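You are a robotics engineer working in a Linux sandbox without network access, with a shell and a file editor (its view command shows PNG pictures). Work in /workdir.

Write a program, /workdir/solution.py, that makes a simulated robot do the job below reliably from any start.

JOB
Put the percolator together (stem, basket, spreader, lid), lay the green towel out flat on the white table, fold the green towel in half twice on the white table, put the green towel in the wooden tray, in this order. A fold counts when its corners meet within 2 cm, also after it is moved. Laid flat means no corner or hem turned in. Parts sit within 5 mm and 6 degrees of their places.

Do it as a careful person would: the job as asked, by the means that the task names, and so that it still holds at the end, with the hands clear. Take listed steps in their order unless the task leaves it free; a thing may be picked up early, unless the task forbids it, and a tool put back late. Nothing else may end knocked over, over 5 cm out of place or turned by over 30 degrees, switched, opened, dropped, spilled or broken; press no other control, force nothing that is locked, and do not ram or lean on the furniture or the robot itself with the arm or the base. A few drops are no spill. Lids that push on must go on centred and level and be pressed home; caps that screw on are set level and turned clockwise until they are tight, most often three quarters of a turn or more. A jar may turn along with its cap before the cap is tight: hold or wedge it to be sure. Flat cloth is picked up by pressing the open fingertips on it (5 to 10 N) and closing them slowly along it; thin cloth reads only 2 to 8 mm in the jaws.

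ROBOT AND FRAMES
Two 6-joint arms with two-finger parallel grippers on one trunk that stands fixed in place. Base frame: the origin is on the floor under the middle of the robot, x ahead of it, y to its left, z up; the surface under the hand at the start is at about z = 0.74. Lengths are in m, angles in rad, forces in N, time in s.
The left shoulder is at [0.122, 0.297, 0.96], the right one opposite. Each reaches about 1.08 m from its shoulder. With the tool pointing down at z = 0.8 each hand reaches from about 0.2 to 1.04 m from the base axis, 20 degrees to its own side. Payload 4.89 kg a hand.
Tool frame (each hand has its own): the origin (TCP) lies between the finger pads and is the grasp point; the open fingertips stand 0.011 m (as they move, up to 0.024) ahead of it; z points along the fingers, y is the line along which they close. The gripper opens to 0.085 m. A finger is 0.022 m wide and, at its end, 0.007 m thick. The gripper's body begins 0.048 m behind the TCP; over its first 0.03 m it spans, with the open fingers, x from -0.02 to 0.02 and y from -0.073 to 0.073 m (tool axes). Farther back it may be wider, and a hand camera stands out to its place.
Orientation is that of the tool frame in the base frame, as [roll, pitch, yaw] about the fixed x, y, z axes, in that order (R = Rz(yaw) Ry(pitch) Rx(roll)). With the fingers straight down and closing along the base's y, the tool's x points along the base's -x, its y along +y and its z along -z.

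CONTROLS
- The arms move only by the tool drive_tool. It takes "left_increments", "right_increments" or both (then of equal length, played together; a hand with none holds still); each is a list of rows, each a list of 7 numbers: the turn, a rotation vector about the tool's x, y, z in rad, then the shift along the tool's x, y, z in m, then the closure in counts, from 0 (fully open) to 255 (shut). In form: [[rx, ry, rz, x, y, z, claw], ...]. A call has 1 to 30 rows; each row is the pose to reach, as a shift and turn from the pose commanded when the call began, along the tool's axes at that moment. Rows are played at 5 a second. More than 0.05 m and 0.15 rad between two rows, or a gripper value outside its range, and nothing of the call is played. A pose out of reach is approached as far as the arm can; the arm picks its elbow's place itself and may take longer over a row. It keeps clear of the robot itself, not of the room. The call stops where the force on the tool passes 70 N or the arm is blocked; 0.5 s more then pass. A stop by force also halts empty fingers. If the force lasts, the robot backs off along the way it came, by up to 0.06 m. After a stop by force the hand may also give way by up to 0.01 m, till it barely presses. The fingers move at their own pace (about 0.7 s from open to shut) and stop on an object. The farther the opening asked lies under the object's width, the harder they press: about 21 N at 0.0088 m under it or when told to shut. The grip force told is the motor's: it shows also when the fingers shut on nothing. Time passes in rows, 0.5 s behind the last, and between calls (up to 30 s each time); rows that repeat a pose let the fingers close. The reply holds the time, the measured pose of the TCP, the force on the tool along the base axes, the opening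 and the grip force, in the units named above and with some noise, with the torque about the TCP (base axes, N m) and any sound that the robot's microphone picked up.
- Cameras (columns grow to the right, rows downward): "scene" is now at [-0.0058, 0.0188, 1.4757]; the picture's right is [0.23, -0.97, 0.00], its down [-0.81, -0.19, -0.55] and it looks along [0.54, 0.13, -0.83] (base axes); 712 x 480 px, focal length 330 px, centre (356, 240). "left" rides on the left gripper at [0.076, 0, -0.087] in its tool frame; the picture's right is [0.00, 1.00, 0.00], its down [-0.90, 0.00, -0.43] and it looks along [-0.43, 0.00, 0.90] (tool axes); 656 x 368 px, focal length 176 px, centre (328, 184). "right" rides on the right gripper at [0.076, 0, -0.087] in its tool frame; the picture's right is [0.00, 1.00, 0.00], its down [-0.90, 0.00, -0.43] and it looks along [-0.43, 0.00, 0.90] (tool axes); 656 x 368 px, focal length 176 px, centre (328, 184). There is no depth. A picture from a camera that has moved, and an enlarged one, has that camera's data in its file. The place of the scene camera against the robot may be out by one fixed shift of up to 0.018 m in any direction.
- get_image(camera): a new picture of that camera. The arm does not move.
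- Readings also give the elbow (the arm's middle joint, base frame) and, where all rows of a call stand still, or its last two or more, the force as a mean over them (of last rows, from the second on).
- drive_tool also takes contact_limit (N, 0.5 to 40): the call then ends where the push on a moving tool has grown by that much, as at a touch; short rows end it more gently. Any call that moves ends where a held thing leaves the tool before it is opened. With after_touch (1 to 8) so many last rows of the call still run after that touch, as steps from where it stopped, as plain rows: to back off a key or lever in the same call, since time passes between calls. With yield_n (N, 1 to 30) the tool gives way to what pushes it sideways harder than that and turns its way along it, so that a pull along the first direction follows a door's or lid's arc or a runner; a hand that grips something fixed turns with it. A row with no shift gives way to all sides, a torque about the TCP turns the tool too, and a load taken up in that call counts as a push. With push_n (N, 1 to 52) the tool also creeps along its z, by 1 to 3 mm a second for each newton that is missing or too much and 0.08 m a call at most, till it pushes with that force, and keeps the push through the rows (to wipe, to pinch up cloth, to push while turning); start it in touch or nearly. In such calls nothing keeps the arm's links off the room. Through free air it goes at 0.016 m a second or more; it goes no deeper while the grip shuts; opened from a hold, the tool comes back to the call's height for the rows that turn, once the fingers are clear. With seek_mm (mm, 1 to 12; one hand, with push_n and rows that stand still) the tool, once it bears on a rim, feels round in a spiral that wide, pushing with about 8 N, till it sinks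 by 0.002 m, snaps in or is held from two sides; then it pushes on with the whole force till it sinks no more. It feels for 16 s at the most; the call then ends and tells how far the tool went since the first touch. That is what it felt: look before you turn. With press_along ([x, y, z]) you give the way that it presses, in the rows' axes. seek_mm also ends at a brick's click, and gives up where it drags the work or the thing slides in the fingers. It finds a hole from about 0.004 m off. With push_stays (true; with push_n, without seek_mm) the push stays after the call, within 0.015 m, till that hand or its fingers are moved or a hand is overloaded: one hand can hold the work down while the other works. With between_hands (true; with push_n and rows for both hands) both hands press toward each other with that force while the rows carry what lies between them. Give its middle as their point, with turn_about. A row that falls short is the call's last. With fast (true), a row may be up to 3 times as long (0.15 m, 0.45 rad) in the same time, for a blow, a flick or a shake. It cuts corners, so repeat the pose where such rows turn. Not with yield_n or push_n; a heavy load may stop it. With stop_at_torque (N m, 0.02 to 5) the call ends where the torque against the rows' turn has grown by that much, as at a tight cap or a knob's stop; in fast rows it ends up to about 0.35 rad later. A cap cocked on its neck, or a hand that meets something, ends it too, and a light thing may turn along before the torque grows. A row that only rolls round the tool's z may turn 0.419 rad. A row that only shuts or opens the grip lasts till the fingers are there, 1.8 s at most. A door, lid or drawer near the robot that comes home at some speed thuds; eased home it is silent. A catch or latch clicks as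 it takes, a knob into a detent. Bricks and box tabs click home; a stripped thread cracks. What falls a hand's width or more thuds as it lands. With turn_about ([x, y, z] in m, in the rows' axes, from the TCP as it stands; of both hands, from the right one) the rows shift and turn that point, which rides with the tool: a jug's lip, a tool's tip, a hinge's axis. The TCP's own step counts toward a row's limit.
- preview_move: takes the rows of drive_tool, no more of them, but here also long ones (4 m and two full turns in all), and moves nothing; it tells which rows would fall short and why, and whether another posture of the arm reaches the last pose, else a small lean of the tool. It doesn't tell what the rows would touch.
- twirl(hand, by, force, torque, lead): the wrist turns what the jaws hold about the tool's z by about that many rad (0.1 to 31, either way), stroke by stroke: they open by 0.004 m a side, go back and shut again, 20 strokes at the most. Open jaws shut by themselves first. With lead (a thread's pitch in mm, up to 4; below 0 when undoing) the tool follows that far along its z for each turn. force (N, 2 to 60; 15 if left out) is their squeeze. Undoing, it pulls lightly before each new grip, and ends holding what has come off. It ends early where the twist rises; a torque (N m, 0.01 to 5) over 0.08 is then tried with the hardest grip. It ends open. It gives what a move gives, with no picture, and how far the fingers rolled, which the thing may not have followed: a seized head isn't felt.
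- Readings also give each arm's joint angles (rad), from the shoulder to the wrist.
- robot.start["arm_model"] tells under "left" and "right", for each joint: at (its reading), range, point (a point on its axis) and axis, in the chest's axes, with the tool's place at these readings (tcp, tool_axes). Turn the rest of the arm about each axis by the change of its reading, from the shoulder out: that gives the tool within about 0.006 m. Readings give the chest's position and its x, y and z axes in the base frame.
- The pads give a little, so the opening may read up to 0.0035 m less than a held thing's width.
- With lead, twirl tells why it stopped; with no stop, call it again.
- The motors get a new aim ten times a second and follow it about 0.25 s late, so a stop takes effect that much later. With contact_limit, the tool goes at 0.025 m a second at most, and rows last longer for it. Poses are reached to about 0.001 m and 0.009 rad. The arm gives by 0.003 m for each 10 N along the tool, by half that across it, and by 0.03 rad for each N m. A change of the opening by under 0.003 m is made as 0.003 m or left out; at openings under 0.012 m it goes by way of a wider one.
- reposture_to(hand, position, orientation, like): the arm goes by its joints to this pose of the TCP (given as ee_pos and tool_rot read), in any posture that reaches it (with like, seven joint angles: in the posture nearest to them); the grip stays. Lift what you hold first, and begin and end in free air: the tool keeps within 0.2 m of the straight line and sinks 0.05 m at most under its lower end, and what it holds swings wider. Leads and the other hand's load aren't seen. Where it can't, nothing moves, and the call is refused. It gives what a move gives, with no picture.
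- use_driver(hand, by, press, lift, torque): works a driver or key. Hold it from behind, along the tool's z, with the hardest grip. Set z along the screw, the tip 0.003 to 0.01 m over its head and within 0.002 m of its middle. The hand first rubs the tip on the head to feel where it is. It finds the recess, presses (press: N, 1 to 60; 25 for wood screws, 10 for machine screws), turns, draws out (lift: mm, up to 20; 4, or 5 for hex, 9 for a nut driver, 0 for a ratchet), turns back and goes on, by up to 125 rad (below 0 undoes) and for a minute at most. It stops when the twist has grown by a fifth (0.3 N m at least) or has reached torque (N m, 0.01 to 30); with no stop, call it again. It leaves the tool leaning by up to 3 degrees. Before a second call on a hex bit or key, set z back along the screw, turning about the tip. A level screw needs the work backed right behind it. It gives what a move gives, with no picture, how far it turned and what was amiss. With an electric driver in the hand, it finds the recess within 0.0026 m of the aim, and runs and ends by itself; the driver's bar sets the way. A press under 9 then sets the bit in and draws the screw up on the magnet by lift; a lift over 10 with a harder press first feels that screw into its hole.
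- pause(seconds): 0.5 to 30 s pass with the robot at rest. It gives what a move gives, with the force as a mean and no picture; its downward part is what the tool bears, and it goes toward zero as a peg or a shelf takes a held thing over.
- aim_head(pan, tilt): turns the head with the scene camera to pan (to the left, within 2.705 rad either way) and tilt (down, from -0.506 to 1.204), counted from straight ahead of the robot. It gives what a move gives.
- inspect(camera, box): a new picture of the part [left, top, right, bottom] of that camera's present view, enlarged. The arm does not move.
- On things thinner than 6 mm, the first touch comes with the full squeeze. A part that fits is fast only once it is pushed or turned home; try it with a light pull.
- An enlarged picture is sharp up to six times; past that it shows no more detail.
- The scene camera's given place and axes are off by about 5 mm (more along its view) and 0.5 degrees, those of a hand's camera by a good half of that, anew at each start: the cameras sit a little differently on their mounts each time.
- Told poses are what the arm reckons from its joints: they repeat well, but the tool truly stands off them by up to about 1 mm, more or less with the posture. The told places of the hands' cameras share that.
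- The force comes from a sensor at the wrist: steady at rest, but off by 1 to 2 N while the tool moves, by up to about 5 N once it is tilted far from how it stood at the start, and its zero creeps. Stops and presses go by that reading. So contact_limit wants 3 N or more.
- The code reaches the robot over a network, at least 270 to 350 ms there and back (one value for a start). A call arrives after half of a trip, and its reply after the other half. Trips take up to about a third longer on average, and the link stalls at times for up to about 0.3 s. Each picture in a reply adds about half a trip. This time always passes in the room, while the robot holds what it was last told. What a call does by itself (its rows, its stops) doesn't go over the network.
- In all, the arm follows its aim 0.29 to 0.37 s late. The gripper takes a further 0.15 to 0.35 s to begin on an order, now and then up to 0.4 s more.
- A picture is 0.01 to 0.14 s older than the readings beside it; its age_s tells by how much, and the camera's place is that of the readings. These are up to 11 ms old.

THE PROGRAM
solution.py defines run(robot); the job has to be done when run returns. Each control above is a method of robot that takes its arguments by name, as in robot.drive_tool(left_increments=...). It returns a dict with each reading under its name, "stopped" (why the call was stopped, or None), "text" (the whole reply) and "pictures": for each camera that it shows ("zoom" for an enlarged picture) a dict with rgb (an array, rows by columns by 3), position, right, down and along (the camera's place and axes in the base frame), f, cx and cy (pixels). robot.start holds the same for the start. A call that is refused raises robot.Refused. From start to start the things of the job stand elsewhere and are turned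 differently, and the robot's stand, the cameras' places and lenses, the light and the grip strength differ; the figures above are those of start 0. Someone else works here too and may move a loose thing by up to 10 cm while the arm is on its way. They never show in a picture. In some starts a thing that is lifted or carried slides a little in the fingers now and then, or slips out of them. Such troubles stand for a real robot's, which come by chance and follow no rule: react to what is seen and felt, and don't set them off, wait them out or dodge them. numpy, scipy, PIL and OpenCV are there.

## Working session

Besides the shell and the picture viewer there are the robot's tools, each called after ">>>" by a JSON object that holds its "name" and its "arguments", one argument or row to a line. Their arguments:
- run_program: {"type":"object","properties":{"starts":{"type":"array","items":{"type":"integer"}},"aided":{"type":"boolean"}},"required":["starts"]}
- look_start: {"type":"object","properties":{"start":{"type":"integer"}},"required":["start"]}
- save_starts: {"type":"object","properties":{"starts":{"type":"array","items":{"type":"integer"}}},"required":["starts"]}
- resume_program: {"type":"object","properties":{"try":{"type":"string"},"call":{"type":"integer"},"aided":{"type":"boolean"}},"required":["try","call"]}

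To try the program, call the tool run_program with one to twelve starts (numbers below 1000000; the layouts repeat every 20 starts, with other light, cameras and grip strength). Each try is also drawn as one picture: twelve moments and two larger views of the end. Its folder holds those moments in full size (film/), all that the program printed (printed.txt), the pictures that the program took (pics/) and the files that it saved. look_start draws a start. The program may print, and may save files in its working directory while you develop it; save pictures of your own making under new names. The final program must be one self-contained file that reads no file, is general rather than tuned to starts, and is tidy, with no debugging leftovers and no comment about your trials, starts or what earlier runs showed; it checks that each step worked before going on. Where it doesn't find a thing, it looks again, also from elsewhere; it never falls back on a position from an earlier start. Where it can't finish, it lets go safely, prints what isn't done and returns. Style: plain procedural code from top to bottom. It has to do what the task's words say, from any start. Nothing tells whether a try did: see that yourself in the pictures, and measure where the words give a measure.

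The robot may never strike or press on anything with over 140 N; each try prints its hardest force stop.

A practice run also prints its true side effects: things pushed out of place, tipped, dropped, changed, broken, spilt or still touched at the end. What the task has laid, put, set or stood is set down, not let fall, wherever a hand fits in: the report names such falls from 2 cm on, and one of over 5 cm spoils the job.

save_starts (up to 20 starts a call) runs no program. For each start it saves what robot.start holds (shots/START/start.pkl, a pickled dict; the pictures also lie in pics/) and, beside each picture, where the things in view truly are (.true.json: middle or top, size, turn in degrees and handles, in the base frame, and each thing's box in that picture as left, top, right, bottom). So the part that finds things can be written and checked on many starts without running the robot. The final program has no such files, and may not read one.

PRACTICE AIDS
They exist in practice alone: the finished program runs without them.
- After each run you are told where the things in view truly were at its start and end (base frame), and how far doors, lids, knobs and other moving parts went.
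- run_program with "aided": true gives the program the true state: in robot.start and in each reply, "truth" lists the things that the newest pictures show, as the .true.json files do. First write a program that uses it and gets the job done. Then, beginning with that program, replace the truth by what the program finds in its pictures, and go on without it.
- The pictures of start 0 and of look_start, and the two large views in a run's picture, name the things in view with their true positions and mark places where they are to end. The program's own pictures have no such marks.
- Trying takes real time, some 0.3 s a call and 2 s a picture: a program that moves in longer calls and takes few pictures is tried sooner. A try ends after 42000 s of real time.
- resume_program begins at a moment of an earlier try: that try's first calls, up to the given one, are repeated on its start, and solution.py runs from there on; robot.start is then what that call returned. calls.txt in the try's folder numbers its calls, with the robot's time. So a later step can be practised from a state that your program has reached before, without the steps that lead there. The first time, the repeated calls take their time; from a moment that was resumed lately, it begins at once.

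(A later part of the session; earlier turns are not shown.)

```bash
cd /workdir && cat src/g_fold.py src/z_run.py
```

```text
# ---------------------------------------------------------------- folding the towel
# A pack is the rectangle that the folded towel covers. Its spine is the newest fold, and runs along its longer side.

def find_pack(cloth, facing):
    """The pack whose spine faces about this way. Its 'corners' run counter-clockwise, the spine's ends first; 'most' is the most that it measures."""
    middle, sides, angle = cv2.minAreaRect(cloth['points'].astype(np.float32))
    turn = facing + QUARTER + wrap(2 * (math.radians(angle) + QUARTER * (sides[0] > sides[1]) - facing)) / 2
    local, corners = (cloth['points'] - middle) @ np.array([heading(turn), perp(heading(turn))]).T, []
    for signs in CORNERS:
        a, b = (local * signs).T
        corners.append(placed(signs * [a[b > b.max() - 0.06].max(), b[a > a.max() - 0.06].max()], np.array([*middle, turn])))
    sides = np.roll(corners, -1, 0) - corners
    lengths = np.linalg.norm(sides, axis=1).reshape(2, 2)
    dbg_pack(corners, lengths, cloth['spread'])
    return {'at': np.mean(corners, 0), 'turn': bearing(sides[0] - sides[2]), 'size': lengths.mean(0), 'most': lengths.max(0), 'corners': np.array(corners), 'cloth': cloth}


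def look_at_pack(near, facing, layers):
    return find_pack(look_at_towel(near, 0.002 * layers), facing)


def smooth_pack(near, facing, layers):
    """Strokes the corners that a fold has laid on each other. Gives the pack as it then lies."""
    pack = look_at_pack(near, facing, layers)
    for i in (2, 3)[layers > 2:]:
        smooth(pack['corners'], i, layers)
    return look_at_pack(pack['at'], facing, layers)


def is_folded(pack, size):
    """Whether the layers lie on each other: then they cover a rectangle of this size, and no more."""
    most = size + [0.014, 0.01 if size is HALVED else 0.0045]
    return np.all(pack['most'] < most) and np.all(pack['size'] > size - 0.02) and pack['cloth']['spread'] * LONG * SHORT > 0.8 * np.prod(pack['size'])


def fold_arc(starts, ends):
    """The poses that carry a held edge from these points over to those."""
    u = unit(sum(ends.values()) - sum(starts.values()))
    return [{h: easy_edge_pose(h, starts[h] + s * (ends[h] - starts[h]), 0.014 + height * apart(ends[h], starts[h]), u, lean) for h in HANDS}
            for s, height, lean in ((0, 0.02, 0.25), (0.19, 0.21, 0.25), (0.425, 0.43, 0.15), (0.555, 0.455, 0.1), (0.76, 0.3, 0), (0.92, 0.12, -0.15), (1, 0, -0.25))]


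def landing(size, far, turn, starts):
    """Looks at the far edge, whose middle lies near this point. Gives the points where hands that held the taut near edge at the
    starts must lay it down to meet that one, or None."""
    u = heading(turn)
    cloth = dye_map([picture(h, np.append(far - 0.07 * u + SIDE[h] * 0.3 * size[1] * perp(u), TABLE), 0.15) for h in HANDS])
    far, u, along, fit = find_end(cloth, size, far, turn, int((0.5 * size[0] - 0.039) / CELL))
    u = unit(u)
    to_far = {h: (far - xy) @ perp(along) / (u @ perp(along)) for h, xy in starts.items()}
    dbg('  far end #%d' % S['n'], far, bearing(u), bearing(along) - QUARTER, fit, list(to_far.values()), [(xy - far) @ perp(u) for xy in starts.values()])
    dbg_towel('    truth')
    return {h: xy + (2 * to_far[h] - size[0] + 0.001) * u for h, xy in starts.items()} if fit > 0.6 else None


def first_fold(sheet):
    """Draws the flat towel nearer by its near hem and lays that on the far one. True if the hem got there."""
    u = heading(sheet['turn'])
    if not take_hem(sheet, 'right'):
        return False
    starts = {h: tip(h)[:2] - DRAG * u for h in HANDS}
    raised = follow(fold_arc(starts, {h: xy + 0.39 * u for h, xy in starts.items()})[:3], step=0.02, hold=2) and has_cloth(*HANDS)
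    ends = raised and landing(FLAT, sheet['corners'][1:3].mean(0) - DRAG * u, sheet['turn'], starts)
    if not (ends and follow(fold_arc(starts, ends)[3:], step=0.02, hold=1) and has_cloth(*HANDS)):
        return False
    dbg_snap('right', 'down')
    let_slip(u)
    return True


def spine_taking(end, along):
    """For a spine that faces right: the left hand's pose for pinching this end of it, and the steps by which the right one takes it farther along."""
    n = np.sign(along[0]) * perp(along)
    first, held = [pointing(end + s * along + 0.01 * n, 0.009, bearing(-n), lean * n) for s, lean in ((0.03, 0), (0.052, -0.4))]
    return first, tracing('right', end + 0.057 * along, 0.07 * along, n, held, (0.022, 0.002, 0.014, 0.055))


def take_spine(cloth, end, along):
    """Gets a spine flat between the right hand's pads. True if it is held."""
    first, steps = spine_taking(end, along)
    if not (bring({'left': shifted(first, 0.08 * UP), 'right': waiting('right', steps)}) and still_there('left', cloth, first[:2])):
        return False
    pinch('left', first, 0.04, 7, TABLE + 0.008, along)
    dbg_snap('right', 'pinched')
    held = has_cloth('left') and trace('right', steps)
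    move({'left': shifted(first, 0.017 * along)})
    open_out({'left': -along}, 0.045)
    move({'left': shifted(here('left'), [0, 0.08, 0.04])})
    dbg_snap('right', 'shut')
    if not held:
        slip_off('right')
    return held


def running_back(pack):
    """The pose in which the left hand pins the halved towel's spine, and the one in which the right hand holds its near end."""
    end, u = pack['corners'][0], heading(pack['turn'])
    return pointing(end + 0.22 * u + 0.025 * perp(u), 0.004, pack['turn'] - QUARTER, -0.4 * perp(u)), edge_pose(-1, end + 0.022 * u + 0.021 * perp(u), 0.009, perp(u))


def turning_over(corners, grip):
    """With the right hand at the spine's near end: the steps by which the left one traces both layers of the near edge to its other end,
    and the poses in which they turn the near half over onto the far one."""
    near_end, far_end, far, near = corners
    u, v, far_v = unit(far + far_end - near - near_end), unit(near - near_end), unit(far - far_end)
    held = grip[:2] + SHUT * axes(grip)[:2, 2] - near_end
    along = tracing('left', near_end + (held @ v) * v, near - near_end - (held @ v + 0.025) * v, -perp(v), grip, (0.03, 0.033, held @ u + 0.015, 0.083))
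    ends = {'left': far - 0.024 * u - 0.0285 * far_v, 'right': far_end - (held @ u) * u + (held @ v) * far_v}
    return along, [{'left': pointing(ends['left'] - to_go * u, height, bearing(u) - QUARTER, (0.82 - 1.2 * t) * u),
                    'right': pointing(ends['right'] - to_go * u, height, bearing(u) + np.pi * (1 - t), 0.8 * perp(u))}
                   for t, to_go, height in ((0.2, 0.2, 0.06), (0.42, 0.142, 0.115), (0.55, 0.11, 0.125), (0.75, 0.06, 0.086), (0.92, 0.02, 0.043), (1, 0, 0.015))]


def room_to_turn_over(pack):
    first, steps = spine_taking(pack['corners'][0], heading(pack['turn']))
    pin, grip = running_back(pack)
    along, over = turning_over(pack['corners'], grip)
    off = {h: shifted(q, [*(-0.04 * unit(q[4:])), 0.015]) for h, q in over[-1].items()}
    return min(room('left', first), room('left', pin), room_for(steps[::3] + along[::3]), margin(over[2]), margin(off), room_round(pack['corners']))


def turning_spot():
    """The place and turn of the halved towel that leave the arms most room for the second fold."""
    spots = np.mgrid[0.6:0.69:0.015, -0.02:0.11:0.02, -0.3:0.11:0.1].reshape(3, -1).T + [0, S['middle'][1], 0]
    return max(spots, key=lambda spot: room_to_turn_over(lying(HALVED, spot)))


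def turn_over(pack):
    """With the halved towel's spine in the right hand, gets both ends of its near edge and lays them on the far ones. True if they got there."""
    pin, grip = running_back(pack)
    over_pin = [shifted(pin, [0, 0.05, 0.1]), shifted(pin, 0.015 * UP)]
    move({'left': over_pin + [shifted(pin, 0.005 * UP), pin]}, width=0.0, step=0.03)
    play_steps([{'right': (jaws_over(q, width), width)} for q, width in ((here('right'), 0.016), (grip, 0.016), (grip, 0.0))])
    move({'left': over_pin[::-1]})
    move({'left': camera_over('left', pack['at'] + [0, 0.03], 1.02, -QUARTER, room_beside)}, width=0.085)
    cloth = dye_map([picture('left', np.append(pack['at'], TABLE), 0.17)], TABLE + 0.004)
    cloth['points'] = cloth['points'][(inset(pack, cloth['points']) > -0.035) & (np.linalg.norm(cloth['points'] - pack['corners'][0], axis=1) > 0.1)]
    if len(cloth['points']) < 1500 or not has_cloth('right'):
        return False
    _, far_end, far, near = find_pack(cloth, pack['turn'] - QUARTER)['corners']
    along, over = turning_over([near + far_end - far, far_end, far, near], grip)
    if not (move({'left': waiting('left', along)}) and trace('left', along)):
        return False
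    starts = {h: tip(h)[:2] for h in HANDS}
    ends = follow(over[:2], step=0.02, hold=2) and landing(HALVED, (far + far_end) / 2, pack['turn'], starts)
    if not ends:
        return False
    u = heading(pack['turn'])
    more = {h: ((ends[h] - q[:2] - SHUT * axes(q)[:2, 2]) @ u) * u for h, q in over[-1].items()}
    dbg('  more', more, 'held', starts['right'] - (near + far_end - far))
    return follow([{h: shifted(q, more[h]) for h, q in key.items()} for key in over[2:]], step=0.02, hold=1) and has_cloth(*HANDS)


def second_fold(pack):
    """Turns the near half of the halved towel over onto the far one. Gives the new pack, or None."""
    for _ in range(5):
        if not is_folded(pack, HALVED):
            break
        dbg('TURN OVER', room_to_turn_over(pack), pack['at'], pack['turn'])
        if abs(pack['turn']) > 0.7 or room_to_turn_over(pack) < 0.004:
            spot = turning_spot()
            pack = shift(pack, spot[:2], pack['turn'] + wrap(spot[2] - pack['turn']), 0.03) or pack
        elif take_spine(pack['cloth'], pack['corners'][0], unit(pack['corners'][1] - pack['corners'][0])):
            turned = turn_over(pack)
            dbg_snap('left', 'down')
            for h in HANDS:
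                slip_off(h)
            if turned:
                pack = smooth_pack(pack['at'], pack['turn'] + np.pi, 4)
                return pack if is_folded(pack, QUARTERED) else None
        pack = look_at_pack(pack['at'], pack['turn'] - QUARTER, 2)
    return None


# ---------------------------------------------------------------- putting the towel in the tray

def look_at_tray():
    """Finds the tray anew, and gives the dye map of what lies in and round it."""
    for z in (1.06, 1.2):
        park('left')
        bring({'right': camera_over('right', S['tray']['at'] - [0.03, 0], z, 0, room_beside)})
        pic = picture('right', np.append(S['tray']['at'], TABLE), z - 0.82)
        maps = mosaic([pic], S['tray']['at'], (0.7, 0.7), 0.003, TRAY_RIM)
        tray = find_rectangle(maps, TRAY_SIZE, S['tray']['turn'] + np.radians(np.arange(-30, 31, 2)), maps['tint'] < -0.1)
        dbg('  tray', tray['score'], tray['at'] - S['tray']['at'], tray['turn'] - S['tray']['turn'])
        if tray['score'] > 0.4:
            S['tray'] = tray
            return dye_map([pic], TABLE + 0.012)
    raise Unfinished('the tray was not found again')


def swivel(pack, to, turn):
    """Slides and turns the folded towel under one hand's open fingers, as far as that hand reaches."""
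    stops = between(np.array([[*pack['at'], pack['turn']], [*to, pack['turn'] + turn]]))
    bring({h: parking(h) for h in HANDS})
    paths = [[{h: pose(stop[:2], TABLE + fingertips(0.085) + 0.005, stop[2] + yaw)} for stop in stops] for h in HANDS for yaw in QUARTER * np.arange(-7, 8, 2)]
    rooms = [np.minimum.accumulate([margin(key) for key in path]) for path in paths]
    path, least = max(zip(paths, rooms), key=lambda t: ((t[1] > 0.003).sum(), t[1][-1]))
    dbg('  swivel', path[0], (least > 0.003).sum(), len(path))
    push_along(path[:max(2, (least > 0.003).sum())], 0.085)


def room_to_carry(middle, way):
    corners = lying(QUARTERED, np.append(middle, way + QUARTER))['corners']
    first, steps = spine_taking(corners[1], -perp(heading(way)))
    return min(room('left', first), room_for(steps[::3]), room_round(corners))


def carry_to_tray(entry, inward):
    """Draws the towel by its spine over the tray's long rim, from this point and this way. True if it was laid down in there."""
    spine = tip('right')[:2]
    stops = [(spine + 0.1 * (entry - spine), 0.022, bearing(-here('right')[4:])), (entry, 0.04, inward)]
    stops += [(S['tray']['at'] - s * heading(inward), height, inward) for s, height in ((0.16, 0.055), (0.1, 0.06), (0.05, 0.052), (0.0, 0.036), (-0.042, 0.032))]
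    arrived = move({'right': [edge_pose(1, xy, height, -heading(way)) for xy, height, way in stops]}, step=0.02, turn=0.1) and has_cloth('right')
    dbg_snap('right', 'in')
    slip_off('right')
    return arrived


def put_away(pack):
    """Puts the folded towel in the tray. True once it is seen to lie in there, still folded."""
    look_at_tray()
    for _ in range(5):
        inward = wrap(2 * S['tray']['turn']) / 2 - QUARTER
        entry = S['tray']['at'] - 0.19 * heading(inward)
        way = max(inward + np.arange(-0.6, 0.61, 0.1), key=lambda w: min(0.03, room_to_carry(entry - 0.164 * heading(w), w)) - 0.02 * abs(w - inward))
        spot, turn = entry - 0.164 * heading(way), wrap(way + QUARTER - pack['turn'])
        dbg('CARRY', spot, way, inward, room_to_carry(spot, way))
        if abs(turn) > 0.15 or apart(spot, pack['at']) > 0.025:
            swivel(pack, spot, turn)
        elif take_spine(pack['cloth'], pack['corners'][1], -heading(pack['turn'])) and carry_to_tray(entry, inward):
            cloth = look_at_tray()
            return len(cloth['points']) > 500 and is_folded(find_pack(cloth, inward), QUARTERED) and inset(S['tray'], cloth['points']).min() > 0.005
        pack = look_at_pack(spot, way, 4)
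        if not is_folded(pack, QUARTERED):
            break
    return False


def fetch_from_tray():
    """Takes the towel out of the tray, if it lies in there, and draws it out on the table."""
    for _ in range(4):
        points = look_at_tray()['points']
        points = points[inset(S['tray'], points) > 0.05]
        if len(points) < 300:
            return
        q = pose(points[np.linalg.norm(points - points.mean(0), axis=1).argmin()], TABLE + 0.12)
        if bring({'right': q}):
            pinch('right', q, 0.055, 8, TABLE + 0.012)
            trail_out('right', bearing(S['middle'] - q[:2]))
            put_down()


# ---------------------------------------------------------------- the job

def do_towel(to_do):
    """Lays the towel flat, folds it twice and puts it away; where a step turns out badly, it starts over."""
    steps = list(to_do)
    find_work_place()
    for tries in range(4):
        if tries:
            to_do[:] = steps
            put_down()
            fetch_from_tray()
        sheet = lay_flat()
        dbg_towel('FLAT')
        to_do.pop(0)
        pack = first_fold(sheet) and second_fold(smooth_pack(sheet['at'] - [0.05, 0], np.pi, 2))
        if pack:
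            dbg_towel('FOLDED')
            to_do.pop(0)
            if put_away(pack):
                dbg_towel('AWAY')
                to_do.pop(0)
                return
    raise Unfinished('the towel did not stay evenly folded')


def stand_clear():
    """Puts down any cloth that is still held, and takes both hands away."""
    try:
        if S.get('assembled'):
            put_down()
        bring({h: parking(h) for h in HANDS})
    except S['robot'].Refused as trouble:
        print(f'The hands could not be taken away: {trouble}')


def run(robot):
    to_do = ['put the percolator together', 'lay the towel flat', 'fold the towel twice', 'put the towel in the tray']
    begin(robot)
    try:
        survey()
        park('right')
        assemble()
        to_do.pop(0)
        do_towel(to_do)
        print('The job is done.')
    except (Unfinished, robot.Refused) as trouble:
        print(f'Stopped, because {trouble}. Not done: {", ".join(to_do)}.')
    stand_clear()
    dbg('END', to_do)
```

```bash
cd /workdir && cat src/d_cloth_seeing.py src/e_hems.py
```

```text
# ---------------------------------------------------------------- seeing the towel
# The towel is checked. Along two of its hems runs the edge of a green stripe; the other two are white.

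LONG, SHORT, PERIOD, STRIPE = 0.459, 0.301, 0.04, 0.017
GREEN_HEM, WHITE_HEM = -0.003, 0.02  # from such a hem to the middle of the nearest stripe
FLAT, HALVED, QUARTERED = np.array([[LONG, SHORT], [0.298, 0.225], [0.225, 0.148]])
CELL = 0.002


def clear_of_things(xy):
    """How far points lie inside the bare part of the table."""
    return np.minimum(inset(S['table'], xy), -np.maximum(inset(S['board'], xy), inset(S['tray'], xy)))


def dye_map(pics, z=TABLE + 0.002):
    """A map of the towel's dye, each cell from the camera most nearly over it: 0 for white, 0.6 in a stripe, 1 where stripes cross."""
    dye, slant = 0.0, np.inf
    for pic in pics:
        rgb, seen, xy = plan_view(pic, S['table']['at'], TABLE_SIZE, CELL, z)
        seen &= inset(S['board'], xy) < -0.008
        r, g, b = np.log(rgb + 6).transpose(2, 0, 1)
        hue = 1.6 * g - r - 0.6 * b
        hue = np.maximum(seen * (hue - np.median(hue[seen] if seen.any() else hue)), -0.03).astype(np.float32)
        ground = cv2.blur(cv2.morphologyEx(cv2.blur(hue, (5, 5)), cv2.MORPH_OPEN, np.ones((27, 27))), (15, 15))
        here_slant = np.where(seen, np.linalg.norm(xy - pic['position'][:2], axis=2), np.inf)
        dye, slant = np.where(here_slant < slant, hue - ground, dye), np.minimum(here_slant, slant)
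    full = max(0.4, np.percentile(dye[dye > 0.1], 90)) if np.any(dye > 0.1) else 1.0
    dye = np.interp(dye / full, [0.06, 0.18, 0.35, 0.85], [0, 0.6, 0.7, 1]).astype(np.float32)
    _, patch = cv2.connectedComponents(cv2.dilate((dye > 0.4).astype(np.uint8), np.ones((11, 11))))
    crossings = np.bincount(patch[dye > 0.9], minlength=patch.max() + 1)
    dye *= crossings[patch] > max(30, 0.1 * crossings.max())
    covered = cv2.morphologyEx((dye > 0.35).astype(np.uint8), cv2.MORPH_CLOSE, cv2.getStructuringElement(cv2.MORPH_ELLIPSE, (19, 19)))
    return {'dye': dye, 'known': np.isfinite(slant), 'xy': xy, 'points': xy[dye > 0.45], 'spread': covered.sum() * CELL ** 2 / (LONG * SHORT)}


def dye_at(cloth, xy, layer='dye'):
    return sample(np.asarray(cloth[layer], np.float32), ((xy - cloth['xy'][0, 0]) / CELL + 0.5)[..., ::-1])


def weave(a, b, firsts):
    """The dye at distances a and b inside two hems."""
    sa, sb = [np.clip((STRIPE / 2 - np.abs((t - first + PERIOD / 2) % PERIOD - PERIOD / 2)) / 0.004 + 0.5, 0, 1) for t, first in zip((a, b), firsts)]
    return (np.clip(np.minimum(a, b) / 0.004 + 0.5, 0, 1) * (0.6 * (sa + sb) - 0.2 * sa * sb)).astype(np.float32)


def find_corners(cloth, least=0.55):
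    """Corners that lie open on the table, best first. Seen from a corner, the cloth lies left of its first hem."""
    points = cloth['points']
    if len(points) < 20:
        return []
    t = np.arange(-14, 29) * CELL
    a, b = np.meshgrid(t, t, indexing='ij')
    weight = (np.exp(-(a * a + b * b) / (2 * 0.03 ** 2)) * np.where(np.minimum(a, b) < 0, 2, 1)).astype(np.float32)
    models = [weave(a, b, (i, j)) for i in (GREEN_HEM, WHITE_HEM) for j in (GREEN_HEM, WHITE_HEM)]
    rough = []
    for turn in np.radians(np.arange(0, 360, 6)):
        U = np.array([heading(turn), perp(heading(turn))])
        spans = [np.arange(along.min() - 0.06, along.max() + 0.07, CELL) for along in (points @ U.T).T]
        grid = np.dstack(np.meshgrid(*spans, indexing='ij')) @ U
        dye = dye_at(cloth, grid)
        power = cv2.matchTemplate(dye * dye, weight, cv2.TM_CCORR)
        for kind, model in enumerate(models):
            score = (2 * cv2.matchTemplate(dye, weight * model, cv2.TM_CCORR) - power) / (weight * model ** 2).sum()
            rows, cols = np.nonzero((score == cv2.dilate(score, np.ones((15, 15)))) & (score > 0.25))
            rough += [(score[r, c], kind, grid[r + 14, c + 14], turn) for r, c in zip(rows, cols)]
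    tried, found = [], []
    for rigid, kind, at, turn in sorted(rough, key=lambda r: -r[0]):
        if len(tried) < 30 and all(k != kind or apart(at, p) > 0.012 for k, p in tried):
            tried.append((kind, at))
            scale = np.sqrt(weight / (weight * models[kind] ** 2).sum())

            def misses(x):
                u, v = x[4] * heading(x[2]), x[5] * heading(x[3])
                gaps = scale * (dye_at(cloth, at + 0.03 * x[:2] + a[..., None] * u + b[..., None] * v) - models[kind])
                return np.append(gaps, 0.35 * np.array([x[3] - x[2] - QUARTER, x[4] - 1, x[5] - 1, 2 * max(0, x[4] - 1), 2 * max(0, x[5] - 1)]))
            best = least_squares(lambda x: misses(x + [-1, -1, turn - 1, turn + QUARTER - 1, 0, 0]), np.ones(6), diff_step=0.02, max_nfev=12)
            x = best.x + [-1, -1, turn - 1, turn + QUARTER - 1, 0, 0]
            found.append({'at': at + 0.03 * x[:2], 'hems': [heading(x[2]), heading(x[3])], 'score': 0.6 * (1 - 2 * best.cost) + 0.4 * rigid})
    corners = []
    for corner in sorted(found, key=lambda c: -c['score']):
        seen = dye_at(cloth, corner['at'] + 0.015 * np.mgrid[-1:2, -1:2].T, 'known').mean() > 0.85
        if seen and corner['score'] > least and all(apart(corner['at'], c['at']) > 0.035 for c in corners):
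            corners.append(corner)
    return corners


def far_tip(cloth, origin):
    """The cloth's farthest end from a point, told like a corner; for where no corner lies open."""
    points = cloth['points']
    end = points[np.linalg.norm(points - origin, axis=1).argmax()]
    inward = bearing(points[np.linalg.norm(points - end, axis=1) < 0.06].mean(0) - end)
    return {'at': end, 'hems': [heading(inward - 0.4), heading(inward + 0.4)], 'score': 0.5}


def soft(image, width):
    return cv2.GaussianBlur(np.asarray(image, np.float32), (0, 0), width / CELL)


def whole_weaves(size):
    """The four ways that the towel can look when it lies in this size, with a border of 2 cm."""
    a, b = np.meshgrid(*[np.arange(-0.02, side + 0.021, CELL) for side in size], indexing='ij')
    within = np.clip(np.minimum(size[0] - a, size[1] - b) / 0.004 + 0.5, 0, 1).astype(np.float32)
    return [within * weave(a, b, (i, j)) for i in (GREEN_HEM, size[0] - GREEN_HEM) for j in (GREEN_HEM, size[1] - GREEN_HEM)]


def fit_sheet(cloth):
    """Lays the whole towel's weave onto the map. Gives its rectangle, with its 'corners', counter-clockwise from the near right
    one, and the 'flaws' at twenty points along the hem from each of them: over 1 where something is turned in."""
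    middle, _, rough = cv2.minAreaRect(cloth['points'].astype(np.float32))
    wide = np.dstack(np.meshgrid(*[np.arange(-0.08, size + 0.081, CELL) - size / 2 for size in (LONG, SHORT)], indexing='ij'))
    models, best = whole_weaves(FLAT), (-1,)
    for turn in wrap(2 * np.radians(rough + np.add.outer([0, 90], np.arange(-12, 13, 2)))).ravel() / 2:
        U = np.array([heading(turn), perp(heading(turn))])
        grid = middle + 0.985 * wide @ U
        for model in models:
            _, score, _, (col, row) = cv2.minMaxLoc(cv2.matchTemplate(dye_at(cloth, grid), model, cv2.TM_CCOEFF_NORMED))
            best = max(best, (score, model, U, grid[row:row + model.shape[0], col:col + model.shape[1]]), key=lambda t: t[0])
    _, model, U, place = best
    slopes = np.gradient(soft(model, 0.004), CELL)
    for width in np.geomspace(0.07, 0.018, 16):
        gap = soft(model - dye_at(cloth, place), 0.004)
        place = place + np.dstack([soft(g * gap, width) / (soft(g * g, width) + 60) for g in slopes]) @ U
    dye = dye_at(cloth, place)
    found = np.minimum(cv2.dilate(dye, np.ones((3, 3))), model)
    ends = np.array([[0, 0], [LONG, 0], [LONG, SHORT], [0, SHORT]])
    rim = ends[:, None] + np.linspace(0, 1, 21)[:-1, None] * (np.roll(ends, -1, 0) - ends)[:, None]
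    cells = ((rim + 0.02) / CELL + 0.5)[..., ::-1]
    tips, hems = [sample(1 - (soft(found, width) + 0.005) / (soft(model, width) + 0.005), cells) for width in (0.006, 0.011)]
    rim = sample(place.astype(np.float32), cells)
    short = np.array([LONG, SHORT] * 2) - np.linalg.norm(np.roll(rim[:, 0], -1, 0) - rim[:, 0], axis=1)
    flaws = np.maximum(hems / 0.55, np.maximum(short, np.roll(short, 1))[:, None] / 0.025 * (np.arange(20) == 0))
    flaws[:, 0] = np.maximum(flaws[:, 0], tips[:, 0] / 0.68)
    dbg_sheet(rim, tips, hems, short)
    return {'at': rim[::2, 10].mean(0), 'turn': bearing(rim[2, 10] - rim[0, 10]) - QUARTER, 'size': FLAT, 'corners': rim[:, 0], 'flaws': flaws, 'cloth': cloth}


def find_end(cloth, size, at, turn, cells):
    """Finds the last cells of an end of the towel, lying in this size, that faces about this way, with its hem's middle near a point.
    Gives that middle, the ways outward and to the left, as long as the cloth lies stretched, and how well it fits."""
    local = np.dstack(np.meshgrid(np.arange(-0.02, size[0] + 0.021, CELL)[-cells:] - size[0], np.arange(-0.02, size[1] + 0.021, CELL) - size[1] / 2, indexing='ij'))
    wide, models, best = np.pad(local, ((25, 25), (25, 25), (0, 0)), 'reflect', reflect_type='odd'), whole_weaves(size), (-1,)
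    for t in turn + np.radians(np.arange(-16, 17, 2)):
        for U in (np.array([0.985 * heading(t), stretched * perp(heading(t))]) for stretched in (0.94, 0.985)):
            for model in models:
                _, score, _, (col, row) = cv2.minMaxLoc(cv2.matchTemplate(dye_at(cloth, at + wide @ U), model[-cells:], cv2.TM_CCOEFF_NORMED))
                best = max(best, (score, at + (np.array([row, col]) - 25) * CELL @ U, U, model[-cells:]), key=lambda b: b[0])
    _, at, U, model = best

    def changed(x):
        return at + 0.05 * (x[:2] - 1), U + 0.4 * (x[2:].reshape(2, 2) - 1)

    def misses(x):
        middle, ways = changed(x)
        return soft((dye_at(cloth, middle + local @ ways) - model) * dye_at(cloth, at + local @ U, 'known'), 0.003).ravel()
    at, U = changed(least_squares(misses, np.ones(6), diff_step=0.01, max_nfev=15).x)
    return at, U[0], U[1], np.corrcoef(dye_at(cloth, at + local @ U).ravel(), model.ravel())[0, 1]


# ---------------------------------------------------------------- holding an edge by its faces
# A pinch holds a pleat, which seldom opens well when it is let go; an edge that lies flat between the pads does.
# A step gives each hand's pose and opening.

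def edge_pose(side, xy, height, inward, lean=0.8, roll=0.0):
    """The pose for holding an edge, with the fingers pointing across it and the camera on this side of them (1 for left)."""
    return pointing(xy, height, bearing(inward) - side * (QUARTER - roll), lean * inward)


def easy_edge_pose(hand, xy, height, inward, lean):
    """The pose for holding an edge with the lean nearest to this one that leaves the arm room."""
    poses = [edge_pose(SIDE[hand], xy, height, inward, t) for t in np.arange(-0.3, 1.0, 0.05)]
    return max(poses, key=lambda q: min(room(hand, q), 0.02) - 0.005 * abs(q[4:] @ inward - lean))


def tracing(hand, start, run, inward, held, grip):
    """The steps by which the other hand, holding an edge at this pose next to the point start, raises it, and this hand gets astride
    the edge, runs along it and shuts. grip tells how far along this hand goes in, and how far along, in and up the other one goes."""
    (entry, give, ahead, height), along, end = grip, unit(run), np.linalg.norm(run)
    raised = pointing(start + give * along + ahead * inward, height, held[3], held[4:] - max(0, held[4:] @ inward + 0.15) * inward)
    low = pointing((held[:3] + SHUT * axes(held)[:, 2])[:2], 0.02, held[3], held[4:])
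    return [{hand: (jaws_over(edge_pose(np.sign(perp(inward) @ run), start + min(s, end) * along + deep * inward, 0.009 + 0.005 * roll, inward, roll=roll), w), w),
             other(hand): (shifted(low + up * (raised - low), 0.03 * up * (1 - up) * UP), 0.0)}
            for s, deep, roll, w, up in ((entry, -0.04, 0.8, 0.085, 1), (entry, 0.026, 0.8, 0.085, 1), (entry + 0.035, 0.026, 0.5, 0.06, 1),
                                         (entry + 0.08, 0.023, 0.15, 0.04, 0.5), (entry + 0.12, 0.021, 0, 0.025, 0), (end, 0.021, 0, 0.02, 0), (end, 0.021, 0, 0.0, 0))]


def room_for(steps):
    return min(room(h, q) for step in steps for h, (q, _) in step.items())


def play_steps(steps):
    """Goes slowly through these steps. True if the hands arrived."""
    now, paths = {h: (here(h), S['width'][h]) for h in steps[0]}, {h: [] for h in steps[0]}
    for step in steps:
        n = math.ceil(max(max(apart(step[h][0][:3], q[:3]) / 0.018, apart(step[h][0][3:], q[3:]) / 0.11, abs(step[h][1] - w) / 0.008, 1) for h, (q, w) in now.items()))
        for h, (q, w) in now.items():
            paths[h] += [(q + t * (step[h][0] - q), w + t * (step[h][1] - w)) for t in np.arange(1, n + 1) / n]
        now = step
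    return play({h: path + path[-1:] for h, path in paths.items()})


def waiting(hand, steps):
    """Where a hand waits before it traces an edge."""
    return shifted(steps[0][hand][0], [0.01, 0.11 * SIDE[hand], 0.06])


def trace(hand, steps):
    """Plays the steps of tracing. True if both hands then hold the edge."""
    arrived = play_steps([{**steps[0], hand: ((here(hand) + steps[0][hand][0]) / 2, 0.085)}] + steps[:-1]) and play_steps(steps[-1:])
    dbg_pinched(HANDS)
    dbg_snap(hand, 'traced')
    return arrived and has_cloth(*HANDS)


def hem_taking(sheet, hand):
    """For the towel's near edge: this hand's pose for pinching its end of it, and the steps for tracing it to the other end and back."""
    corner, width = sheet['corners'][3 * (hand == 'left')], sheet['size'][1]
    inward = perp(unit(sheet['corners'][0] - sheet['corners'][3]))
    along = -SIDE[hand] * perp(inward)
    pinches = [pointing(corner + 0.034 * along + 0.012 * inward, 0.005, bearing(inward) + sign * (np.pi - less), (0, 0)) for less in (0, 0.1, 0.2) for sign in (-1, 1)]
    first = max(pinches, key=lambda q: min(room(hand, q), 0.03))
    there = tracing(other(hand), corner + 0.046 * along, (width - 0.081) * along, inward, shifted(first, 0.012 * along), (0.004, 0.004, 0.028, 0.08))
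    return first, there, tracing(hand, corner + (width - 0.035) * along, (0.066 - width) * along, inward, there[-1][other(hand)][0], (0.042, 0.015, 0.028, 0.055))


def take_hem(sheet, hand):
    """Gets both ends of the near edge flat between the pads, beginning with this hand. True if they are held."""
    first, there, back = hem_taking(sheet, hand)
    if not (bring({hand: shifted(first, 0.09 * UP), other(hand): waiting(other(hand), there)}) and take_hold(hand, first, sheet['cloth']) and trace(other(hand), there)):
        return False
    move({hand: at_height(here(hand), first[2] + 0.004)})
    open_out({hand: SIDE[hand] * perp(heading(sheet['turn']))}, 0.045)
    return move({hand: waiting(hand, back)}, width=0.085) and trace(hand, back)


def let_slip(way):
    """Opens both hands, and lets the edge slide out of them onto the table as they go on this way."""
    inward = -perp(unit(tip('left')[:2] - tip('right')[:2]))
    play_steps([{h: (easy_edge_pose(h, tip(h)[:2] + s * way, height, inward, here(h)[4:] @ inward), 0.025) for h in HANDS}
                for s, height in ((-0.008, 0.018), (-0.008, 0.018), (0.04, 0.022), (0.045, 0.09))])
```

```bash
cd /workdir && cat src/e_cloth_moves.py
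```

```text
# ---------------------------------------------------------------- handling cloth
# A hold tells how the cloth is carried: 'way' is the bearing along which it would be laid down, with the cloth
# trailing behind; 'hands' gives each hand's distance to the left of that line, and its yaw counted from it.

SHUT = fingertips(0)


def pointing(xy, height, yaw, lean):
    """The pose with the shut fingertips this high over a point."""
    q = pose(xy, TABLE + height, yaw, lean)
    return shifted(q, -SHUT * axes(q)[:, 2])


def reaching(hand, xy, height, yaw, most=1.3):
    """The pose with the shut fingertips this high over a point, leaning no more than the arm needs."""
    outward, best = unit(xy - np.array([0.06, 0.42 * SIDE[hand]])), (-9, None)
    for lean in np.arange(0, most + 0.01, 0.13):
        q = pointing(xy, height, yaw, lean * outward * (1 if apart(xy, [0.06, 0.42 * SIDE[hand]]) > 0.45 else -1))
        best = max(best, (room(hand, q), q), key=lambda b: b[0])
        if best[0] >= 0.025:
            break
    return best[1]


def tip(hand):
    return here(hand)[:3] + SHUT * axes(here(hand))[:, 2]


def holding(hold, middle, height, way, most=1.3):
    """The hands' poses in a hold, as far as their wrists can roll."""
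    poses = {}
    for h, (beside, yaw) in hold['hands'].items():
        xy = middle + beside * perp(heading(way))
        swing = arm_points(h, pose(xy, TABLE))[4]
        poses[h] = reaching(h, xy, height, np.clip(way + yaw, swing - 2.85, swing + 2.85) if abs(way + yaw - swing) < 3.7 else way + yaw, most)
    return poses


def present_hold(hands, way):
    middle = np.mean([tip(h)[:2] for h in hands], 0)
    return {'way': way, 'middle': middle, 'hands': {h: ((tip(h)[:2] - middle) @ perp(heading(way)), here(h)[3] - way) for h in hands}}


def reverse(hold):
    return dict(hold, way=hold['way'] + np.pi, hands={h: (-beside, yaw - np.pi) for h, (beside, yaw) in hold['hands'].items()})


def lay_profile(length, last):
    """Distances still to go and heights, for laying down cloth that hangs this long: it brushes the table, and is then paid out."""
    rest = (length - 0.047 - last) / 0.88
    steps = [(rest + 0.14, length + 0.02), (rest + 0.12, length), (rest + 0.06, length - 0.017), (rest, length - 0.047)]
    return steps + [(rest * t, last + 0.88 * rest * t) for t in (0.67, 0.33, 0)]


def plan_lay(holds, length, width, wish, last):
    """The best of these holds, with the way and the end point for laying cloth on the bare table, and the poses that do it.
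    wish gives a further cost for the laid cloth's middle and way."""
    profile, options = lay_profile(length, last), []
    widest = max(width, *(2 * abs(beside) for beside, _ in holds[0]['hands'].values()))
    ends = np.mgrid[0.3:0.95:0.025, -0.5:0.6:0.02].reshape(2, -1).T
    along, across = [t.reshape(-1, 1) for t in np.mgrid[0:1:9j, -0.5:0.5:7j]]
    for way in np.arange(24) * np.pi / 12:
        u = heading(way)
        clear = clear_of_things(ends[:, None] + across * width * perp(u) + (0.035 - along * (length + 0.035)) * u).min(1)
        swept = ends[:, None] + across * widest * perp(u) - along * profile[0][0] * u
        off = np.minimum(np.linalg.norm(swept - S['pot'][:2], axis=2) - 0.1, inset(S['table'], swept) - 0.01).min(1)
        cost = 30 * np.maximum(0, 0.025 - clear) + 30 * np.maximum(0, -off) + 2 * np.maximum(0, -clear_of_things(swept).min(1)) + wish(ends - length / 2 * u, way)
        for hold in holds:
            turn = wrap(way - hold['way'])
            options += [(cost[k] + 0.03 * abs(turn), hold, hold['way'] + turn, ends[k]) for k in np.argsort(cost)[:60:4]]
    best = (np.inf,)
    for cost, hold, way, end in sorted(options, key=lambda o: o[0]):
        if cost >= best[0]:
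            break
        start, keys = end - profile[0][0] * heading(way), []
        steps = [(end - s * heading(way), height, way, 1.3 if s else 0.53) for s, height in profile]
        steps[:0] = [(hold['middle'] + t * (start - hold['middle']), profile[0][1], hold['way'] + t * (way - hold['way'])) for t in (0.2, 0.4, 0.6, 0.8)]
        for step in steps[::-1]:
            keys.insert(0, holding(hold, *step))
            cost += 30 * max(0, 0.02 - margin(keys[0])) + (0.02 if keys[1:] else 0.5) * max(np.hypot(*q[4:]) for q in keys[0].values())
            if cost >= best[0]:
                break
        else:
            best = (cost, keys, end, way)
    return best


def routes_to(goals):
    """Ways for empty hands to reach their poses, the plainest first: together, one after the other, or after backing away from each other."""
    high, rest = [{h: at_height(q, max(q[2], 1.0)) for h, q in poses.items()} for poses in (goals, {h: here(h) for h in goals})]
    yield from ([goals], [rest, high, goals])
    aside, orders = {h: parking(h) for h in goals}, (HANDS, HANDS[::-1])
    for steps in ([high, high], [aside, high, high], [aside, aside, high, high]):
        yield from ([rest] + [{h: step[h]} for h, step in zip(2 * order, steps) if h in goals] + [goals] for order in orders)
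    for k, d in enumerate(np.random.default_rng(0).uniform([-0.35, -0.25, 0], [0.1, 0.25, 0.12], (400, 2, 3))):
        order = [h for h in orders[k % 2] if h in goals]
        yield [{h: shifted(here(h), back)} for h, back in zip(order, d[:1 + (k > 150)])] + [{h: aside[h]} for h in order] + [high, goals]


def bring(goals, width=0.085):
    """Takes empty hands to their poses by a way that keeps them clear. True if they arrived."""
    low = {h: at_height(here(h), TABLE + 0.12) for h in goals if here(h)[2] < TABLE + 0.12}
    if low and margin(low) > -0.008:
        move(low)
    most, best = -0.008, None
    for k, legs in enumerate(routes_to(goals)):
        now, least, keys = {h: here(h) for h in goals}, 0.015, []
        for leg in legs:
            for t in np.arange(1, 9 if leg is not goals else 8) / 8:
                least = min(least, margin({**now, **{h: now[h] + t * (q - now[h]) for h, q in leg.items()}})) if least > most else least
            keys.append(now := {**now, **leg})
        if least > most:
            most, best = least, keys
        if most >= (0.015 if k < 7 else 0.002):
            break
    return bool(best) and follow(best, width=width)


def press(hands, force):
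    """Lets the fingertips sink from just over the cloth till they bear on it. Gives the push that then reads as this force."""
    idle = {h: np.clip(S['last'][h + '_force'][2], -2, 2) for h in hands}
    push = float(force + max(idle.values()))
    for _ in range(4):
        move({h: here(h) for h in hands}, hold=4, push_n=min(push, 9))
        dbg('    press', push, *[(h, idle[h], S['last'][h + '_force'][2], '%.4f' % here(h)[2]) for h in hands])
        if all(S['last'][h + '_force'][2] > min(push, 9) - 2 for h in hands):
            break
    return push


def pinch(hand, q, width, force, floor=TABLE, toward=(0.0, 0.0)):
    """Presses the open fingertips on the cloth and closes them slowly along it; the finger on the side toward stays where it is."""
    if move({hand: [at_height(q, floor + 0.07), at_height(q, floor + fingertips(width) + 0.005)]}, width=width, step=0.025):
        force = press([hand], force)
        for _ in range(4):
            if play({hand: [(shifted(here(hand), (width - w) / 2 * np.array(toward)), w) for w in (*np.arange(width, 0.019, -0.0065), 0.016)]}, push_n=force):
                break
            width = opening(hand)
        for _ in range(2):
            if move({hand: shifted(here(hand), 0.3 * opening(hand) * np.array(toward))}, width=0.0, push_n=force):
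                break
    dbg_pinched([hand])


def has_cloth(*hands):
    return all(0.0012 < opening(h) < 0.025 for h in hands)


def open_out(ways, width):
    """Lets go just over the table, each hand giving way so that its pleat opens toward that side."""
    play({h: [(jaws_over(pointing(tip(h)[:2] + 0.3 * w * way, 0.002 + 0.008 * np.hypot(*here(h)[4:]), here(h)[3], here(h)[4:]), w, UP), w) for w in np.linspace(0, width, 6)]
          for h, way in ways.items()})
    move({h: shifted(here(h), 0.08 * UP) for h in ways})


def jaws_over(q, width, kept=1.0):
    """For a leaning hand, the pose with the jaws this wide that keeps the lower fingertip, along the kept axes, where it is with them shut."""
    _, y, z = axes(q).T
    return shifted(q, kept * (width / 2 * y * np.sign(y[2]) + (SHUT - fingertips(width)) * z))


def slip_off(hand):
    """If a leaning hand is shut, opens it low down, and draws its lower finger out from under the cloth."""
    if S['width'][hand] < 0.012:
        if tip(hand)[2] > TABLE + 0.04:
            move({hand: shifted(here(hand), (TABLE + 0.02 + 0.02 * (clear_of_things(tip(hand)[:2]) < 0.04) - tip(hand)[2]) * UP)}, step=0.02)
        play({hand: [(jaws_over(here(hand), w), w) for w in (0, 0.015, 0.03, 0.03)]})
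        move({hand: [shifted(here(hand), [*(-s * unit(here(hand)[4:])), z]) for s, z in ((0.035, 0.012), (0.05, 0.08))]}, step=0.015)


def follow(keys, **options):
    return move({h: [key[h] for key in keys] for h in keys[0]}, **options)


def lay(holds, length, width, wish, last):
    """Lifts the held cloth till it hangs, carries it to a free place and lays it down. Gives the way it was laid, or None."""
    cost, keys, end, way = plan_lay(holds, length, width, wish, last)
    dbg('  lay', cost, 'end', end, 'way', way, 'margin', min(margin(key) for key in keys))
    if min(margin(key) for key in keys) > 0 and follow(keys[:5], step=0.035, turn=0.1, hold=4) and has_cloth(*keys[0]):
        dbg_scene('hanging')
        if follow(keys[5:], step=0.025, turn=0.1, hold=1) and has_cloth(*keys[0]):
            dbg_scene('laid')
            return way
    return None


def put_down(hands=HANDS):
    """Lowers whatever these hands hold onto the table and lets go."""
    hands = [h for h in hands if S['width'][h] < 0.012]
    if hands:
        low = {h: reaching(h, tip(h)[:2], 0.02 + 0.03 * (clear_of_things(tip(h)[:2]) < 0.04), here(h)[3]) for h in hands}
        move(next((key for key in ({h: q + t * (here(h) - q) for h, q in low.items()} for t in np.arange(0, 1, 0.1)) if margin(key) > 0), {h: here(h) for h in hands}), step=0.03)
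        move({h: here(h) for h in hands}, width=0.05, hold=2)
        move({h: shifted(here(h), 0.1 * UP) for h in hands})


def stretch(hold):
    """Draws the two hands apart till the cloth between them is taut. Gives the hold as it then is."""
    def spread(span):
        return dict(hold, hands={h: (math.copysign(span / 2, beside), yaw) for h, (beside, yaw) in hold['hands'].items()})
    span = apart(tip('left')[:2], tip('right')[:2])
    spots = [(S['middle'] + [dx, 0], hold['way'] + turn) for turn in np.radians(np.arange(-90, 91, 15)) for dx in (0, -0.05, 0.05)]

    def cost(middle, way):
        steps = [(span, hold['middle'] + t * (middle - hold['middle']), hold['way'] + t * (way - hold['way'])) for t in (0.5, 1)] + [(0.53, middle, way)]
        return abs(way - hold['way']) + apart(middle, S['middle']) + 100 * sum(max(0, 0.025 - margin(holding(spread(d), m, 0.2, w, 0.4))) for d, m, w in steps)
    middle, way = min(spots, key=lambda spot: cost(*spot))
    keys = [holding(hold, hold['middle'] + t * (middle - hold['middle']), height, hold['way'] + t * (way - hold['way']), 0.4) for t, height in ((0, 0.1), (0.5, 0.2), (1, 0.2))]
    if min(margin(key) for key in keys) < -0.005 or not follow(keys, step=0.03, turn=0.1, hold=2):
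        return hold, 0.0
    dbg_scene('slack')
    move(holding(spread(0.55), middle, 0.2, way, 0.4), step=0.005, contact_limit=3)
    span = apart(tip('left')[:2], tip('right')[:2])
    dbg('  taut', span, S['last']['left_force'], S['last']['right_force'], '%.4f %.4f' % (opening('left'), opening('right')))
    dbg_scene('taut')
    return dict(spread(span - 0.012), middle=middle, way=way), span


def placed(point, stop):
    """Where a point, given in a rectangle's own axes, lies with the rectangle at [x, y, turn]."""
    return stop[:2] + np.asarray(point) @ np.array([heading(stop[2]), perp(heading(stop[2]))])


def lying(size, stop):
    """A rectangle at [x, y, turn], with its corners counter-clockwise from the near right one."""
    return {'at': stop[:2], 'turn': stop[2], 'size': size, 'corners': placed(CORNERS * size / 2, stop)}


def between(stops):
    """A way through these stops, [x, y, turn] each, in short steps."""
    steps = [np.linspace(a, b, math.ceil(max(apart(a[:2], b[:2]) / 0.06, abs(a[2] - b[2]) / 0.16, 0.1)) + 1)[1:] for a, b in zip(stops, stops[1:])]
    return np.concatenate([stops[:1], *steps])


def push_along(keys, width):
    """Presses the fingertips lightly on the cloth and takes it along through these poses. True if they got there."""
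    if min(margin(key) for key in keys) < 0 or not bring({h: at_height(q, TABLE + 0.08) for h, q in keys[0].items()}, width):
        return False
    move({h: shifted(q, 0.005 * UP) for h, q in keys[0].items()}, step=0.02)
    push = press(list(keys[0]), 4.5)
    arrived = follow([{h: at_height(q, here(h)[2]) for h, q in key.items()} for key in keys[1:]], step=0.015, turn=0.08, hold=1, push_n=push)
    move({h: shifted(here(h), 0.06 * UP) for h in keys[0]})
    return arrived


def slide(box, stops, keep_in, lead=0.0):
    """Slides flat cloth through these stops under the fingertips of both hands, which stand about this far ahead of its middle. True if it got there."""
    path, options = between(np.array([[*box['at'], box['turn']], *stops])), []
    ahead = lead * heading(bearing(path[-1] - path[0]) - box['turn']) * [1, 0]
    for middle in np.mgrid[-0.12:0.13:0.03, -0.09:0.1:0.03].reshape(2, -1).T:
        for half in (r * heading(a) for r in (0.08, 0.1, 0.13, 0.16) for a in np.arange(16) * np.pi / 8):
            if np.all(np.abs(middle) + np.abs(half) < box['size'] / 2 - keep_in):
                options += [(1.5 * apart(middle, ahead) - np.linalg.norm(half) + 0.01 * abs(yaw), middle, half, yaw) for yaw in (0, -QUARTER)]
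    best, level = (np.inf,), (path[:, 2].min() + path[:, 2].max()) / 2
    for cost, middle, half, yaw in sorted(options, key=lambda o: o[0]):
        keys = [{h: pose(placed(middle + SIDE[h] * half, stop), TABLE + SHUT + 0.001, stop[2] - level + SIDE[h] * yaw) for h in HANDS} for stop in path]
        for key in keys[-1:] + keys[::3] + keys[1::3] + keys[2::3]:
            if cost < best[0]:
                cost += 30 * max(0, 0.015 - margin(key), *(0.03 - inset(S['table'], q[:2]) for q in key.values())) + 5 * max(0, 0.08 + key['right'][1] - key['left'][1])
        best = min(best, (cost, keys), key=lambda b: b[0])
    cost, keys = best
    dbg('  slide', cost, path[0], *stops, 'hands', *[keys[0][h][:4] for h in HANDS])
    return push_along(keys, 0.0)


def shift(box, at, turn, keep_in):
    """Slides flat cloth to a place and turn, turning it where it has room. Gives its rectangle, or None."""
    rim = np.concatenate([rectangle(box['size'])[0][::12, :2], box['size'] / 2 * CORNERS])

    def cost(spot):
        swept = np.array([placed(rim, stop) for stop in between(np.array([[*box['at'], box['turn']], [*spot, box['turn']], [*spot, turn], [*at, turn]]))])
        return apart(spot, box['at']) + apart(spot, at) + 30 * np.maximum(0, 0.012 - clear_of_things(swept)).max(1).sum()
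    spot = min((S['middle'] * [0, 1] + d for d in np.mgrid[0.5:0.79:0.02, -0.06:0.061:0.01].reshape(2, -1).T), key=cost)
    turns = np.linspace(box['turn'], turn, 2 + (abs(turn - box['turn']) > 1.9))
    for step in turns[1:]:
        if not slide(box, [[*spot, box['turn']], [*spot, step]] + [[*at, turn]] * int(step == turns[-1]), keep_in):
            return None
        box = dict(box, at=spot, turn=step)
    return dict(box, at=np.array(at))


def other(hand):
    return HANDS[hand == 'left']


def still_there(hand, cloth, xy):
    """Whether the cloth under the hand still lies as it did in the map."""
    now = dye_map([picture(hand, np.append(xy, TABLE), 0.1)])
    patch = xy + np.mgrid[-0.06:0.06:41j, -0.06:0.06:41j].T
    seen = (dye_at(now, patch, 'known') > 0.99) & (dye_at(cloth, patch, 'known') > 0.99)
    new = dye_at(now, patch)[seen]
    alike = max((new * old).sum() / (0.5 * (new * new + old * old).sum() + 1e-6) for old in (dye_at(cloth, patch + d)[seen] for d in 0.003 * np.mgrid[-1:2, -1:2].reshape(2, -1).T))
    dbg('  still there', alike, seen.mean())
    return alike > 0.75


def take_hold(hand, q, cloth=None):
    """Pinches at this pose; with a map, only if the cloth still lies so. True if the hand then holds cloth."""
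    if not bring({hand: at_height(q, TABLE + 0.11)}) or cloth and not still_there(hand, cloth, q[:2]):
        return False
    for width, force in ((0.045, 7), (0.06, 10)):
        pinch(hand, q, width, force)
        move({hand: shifted(here(hand), 0.012 * UP)})
        if has_cloth(hand):
            return True
        set_jaws(hand, width)
    return False
```

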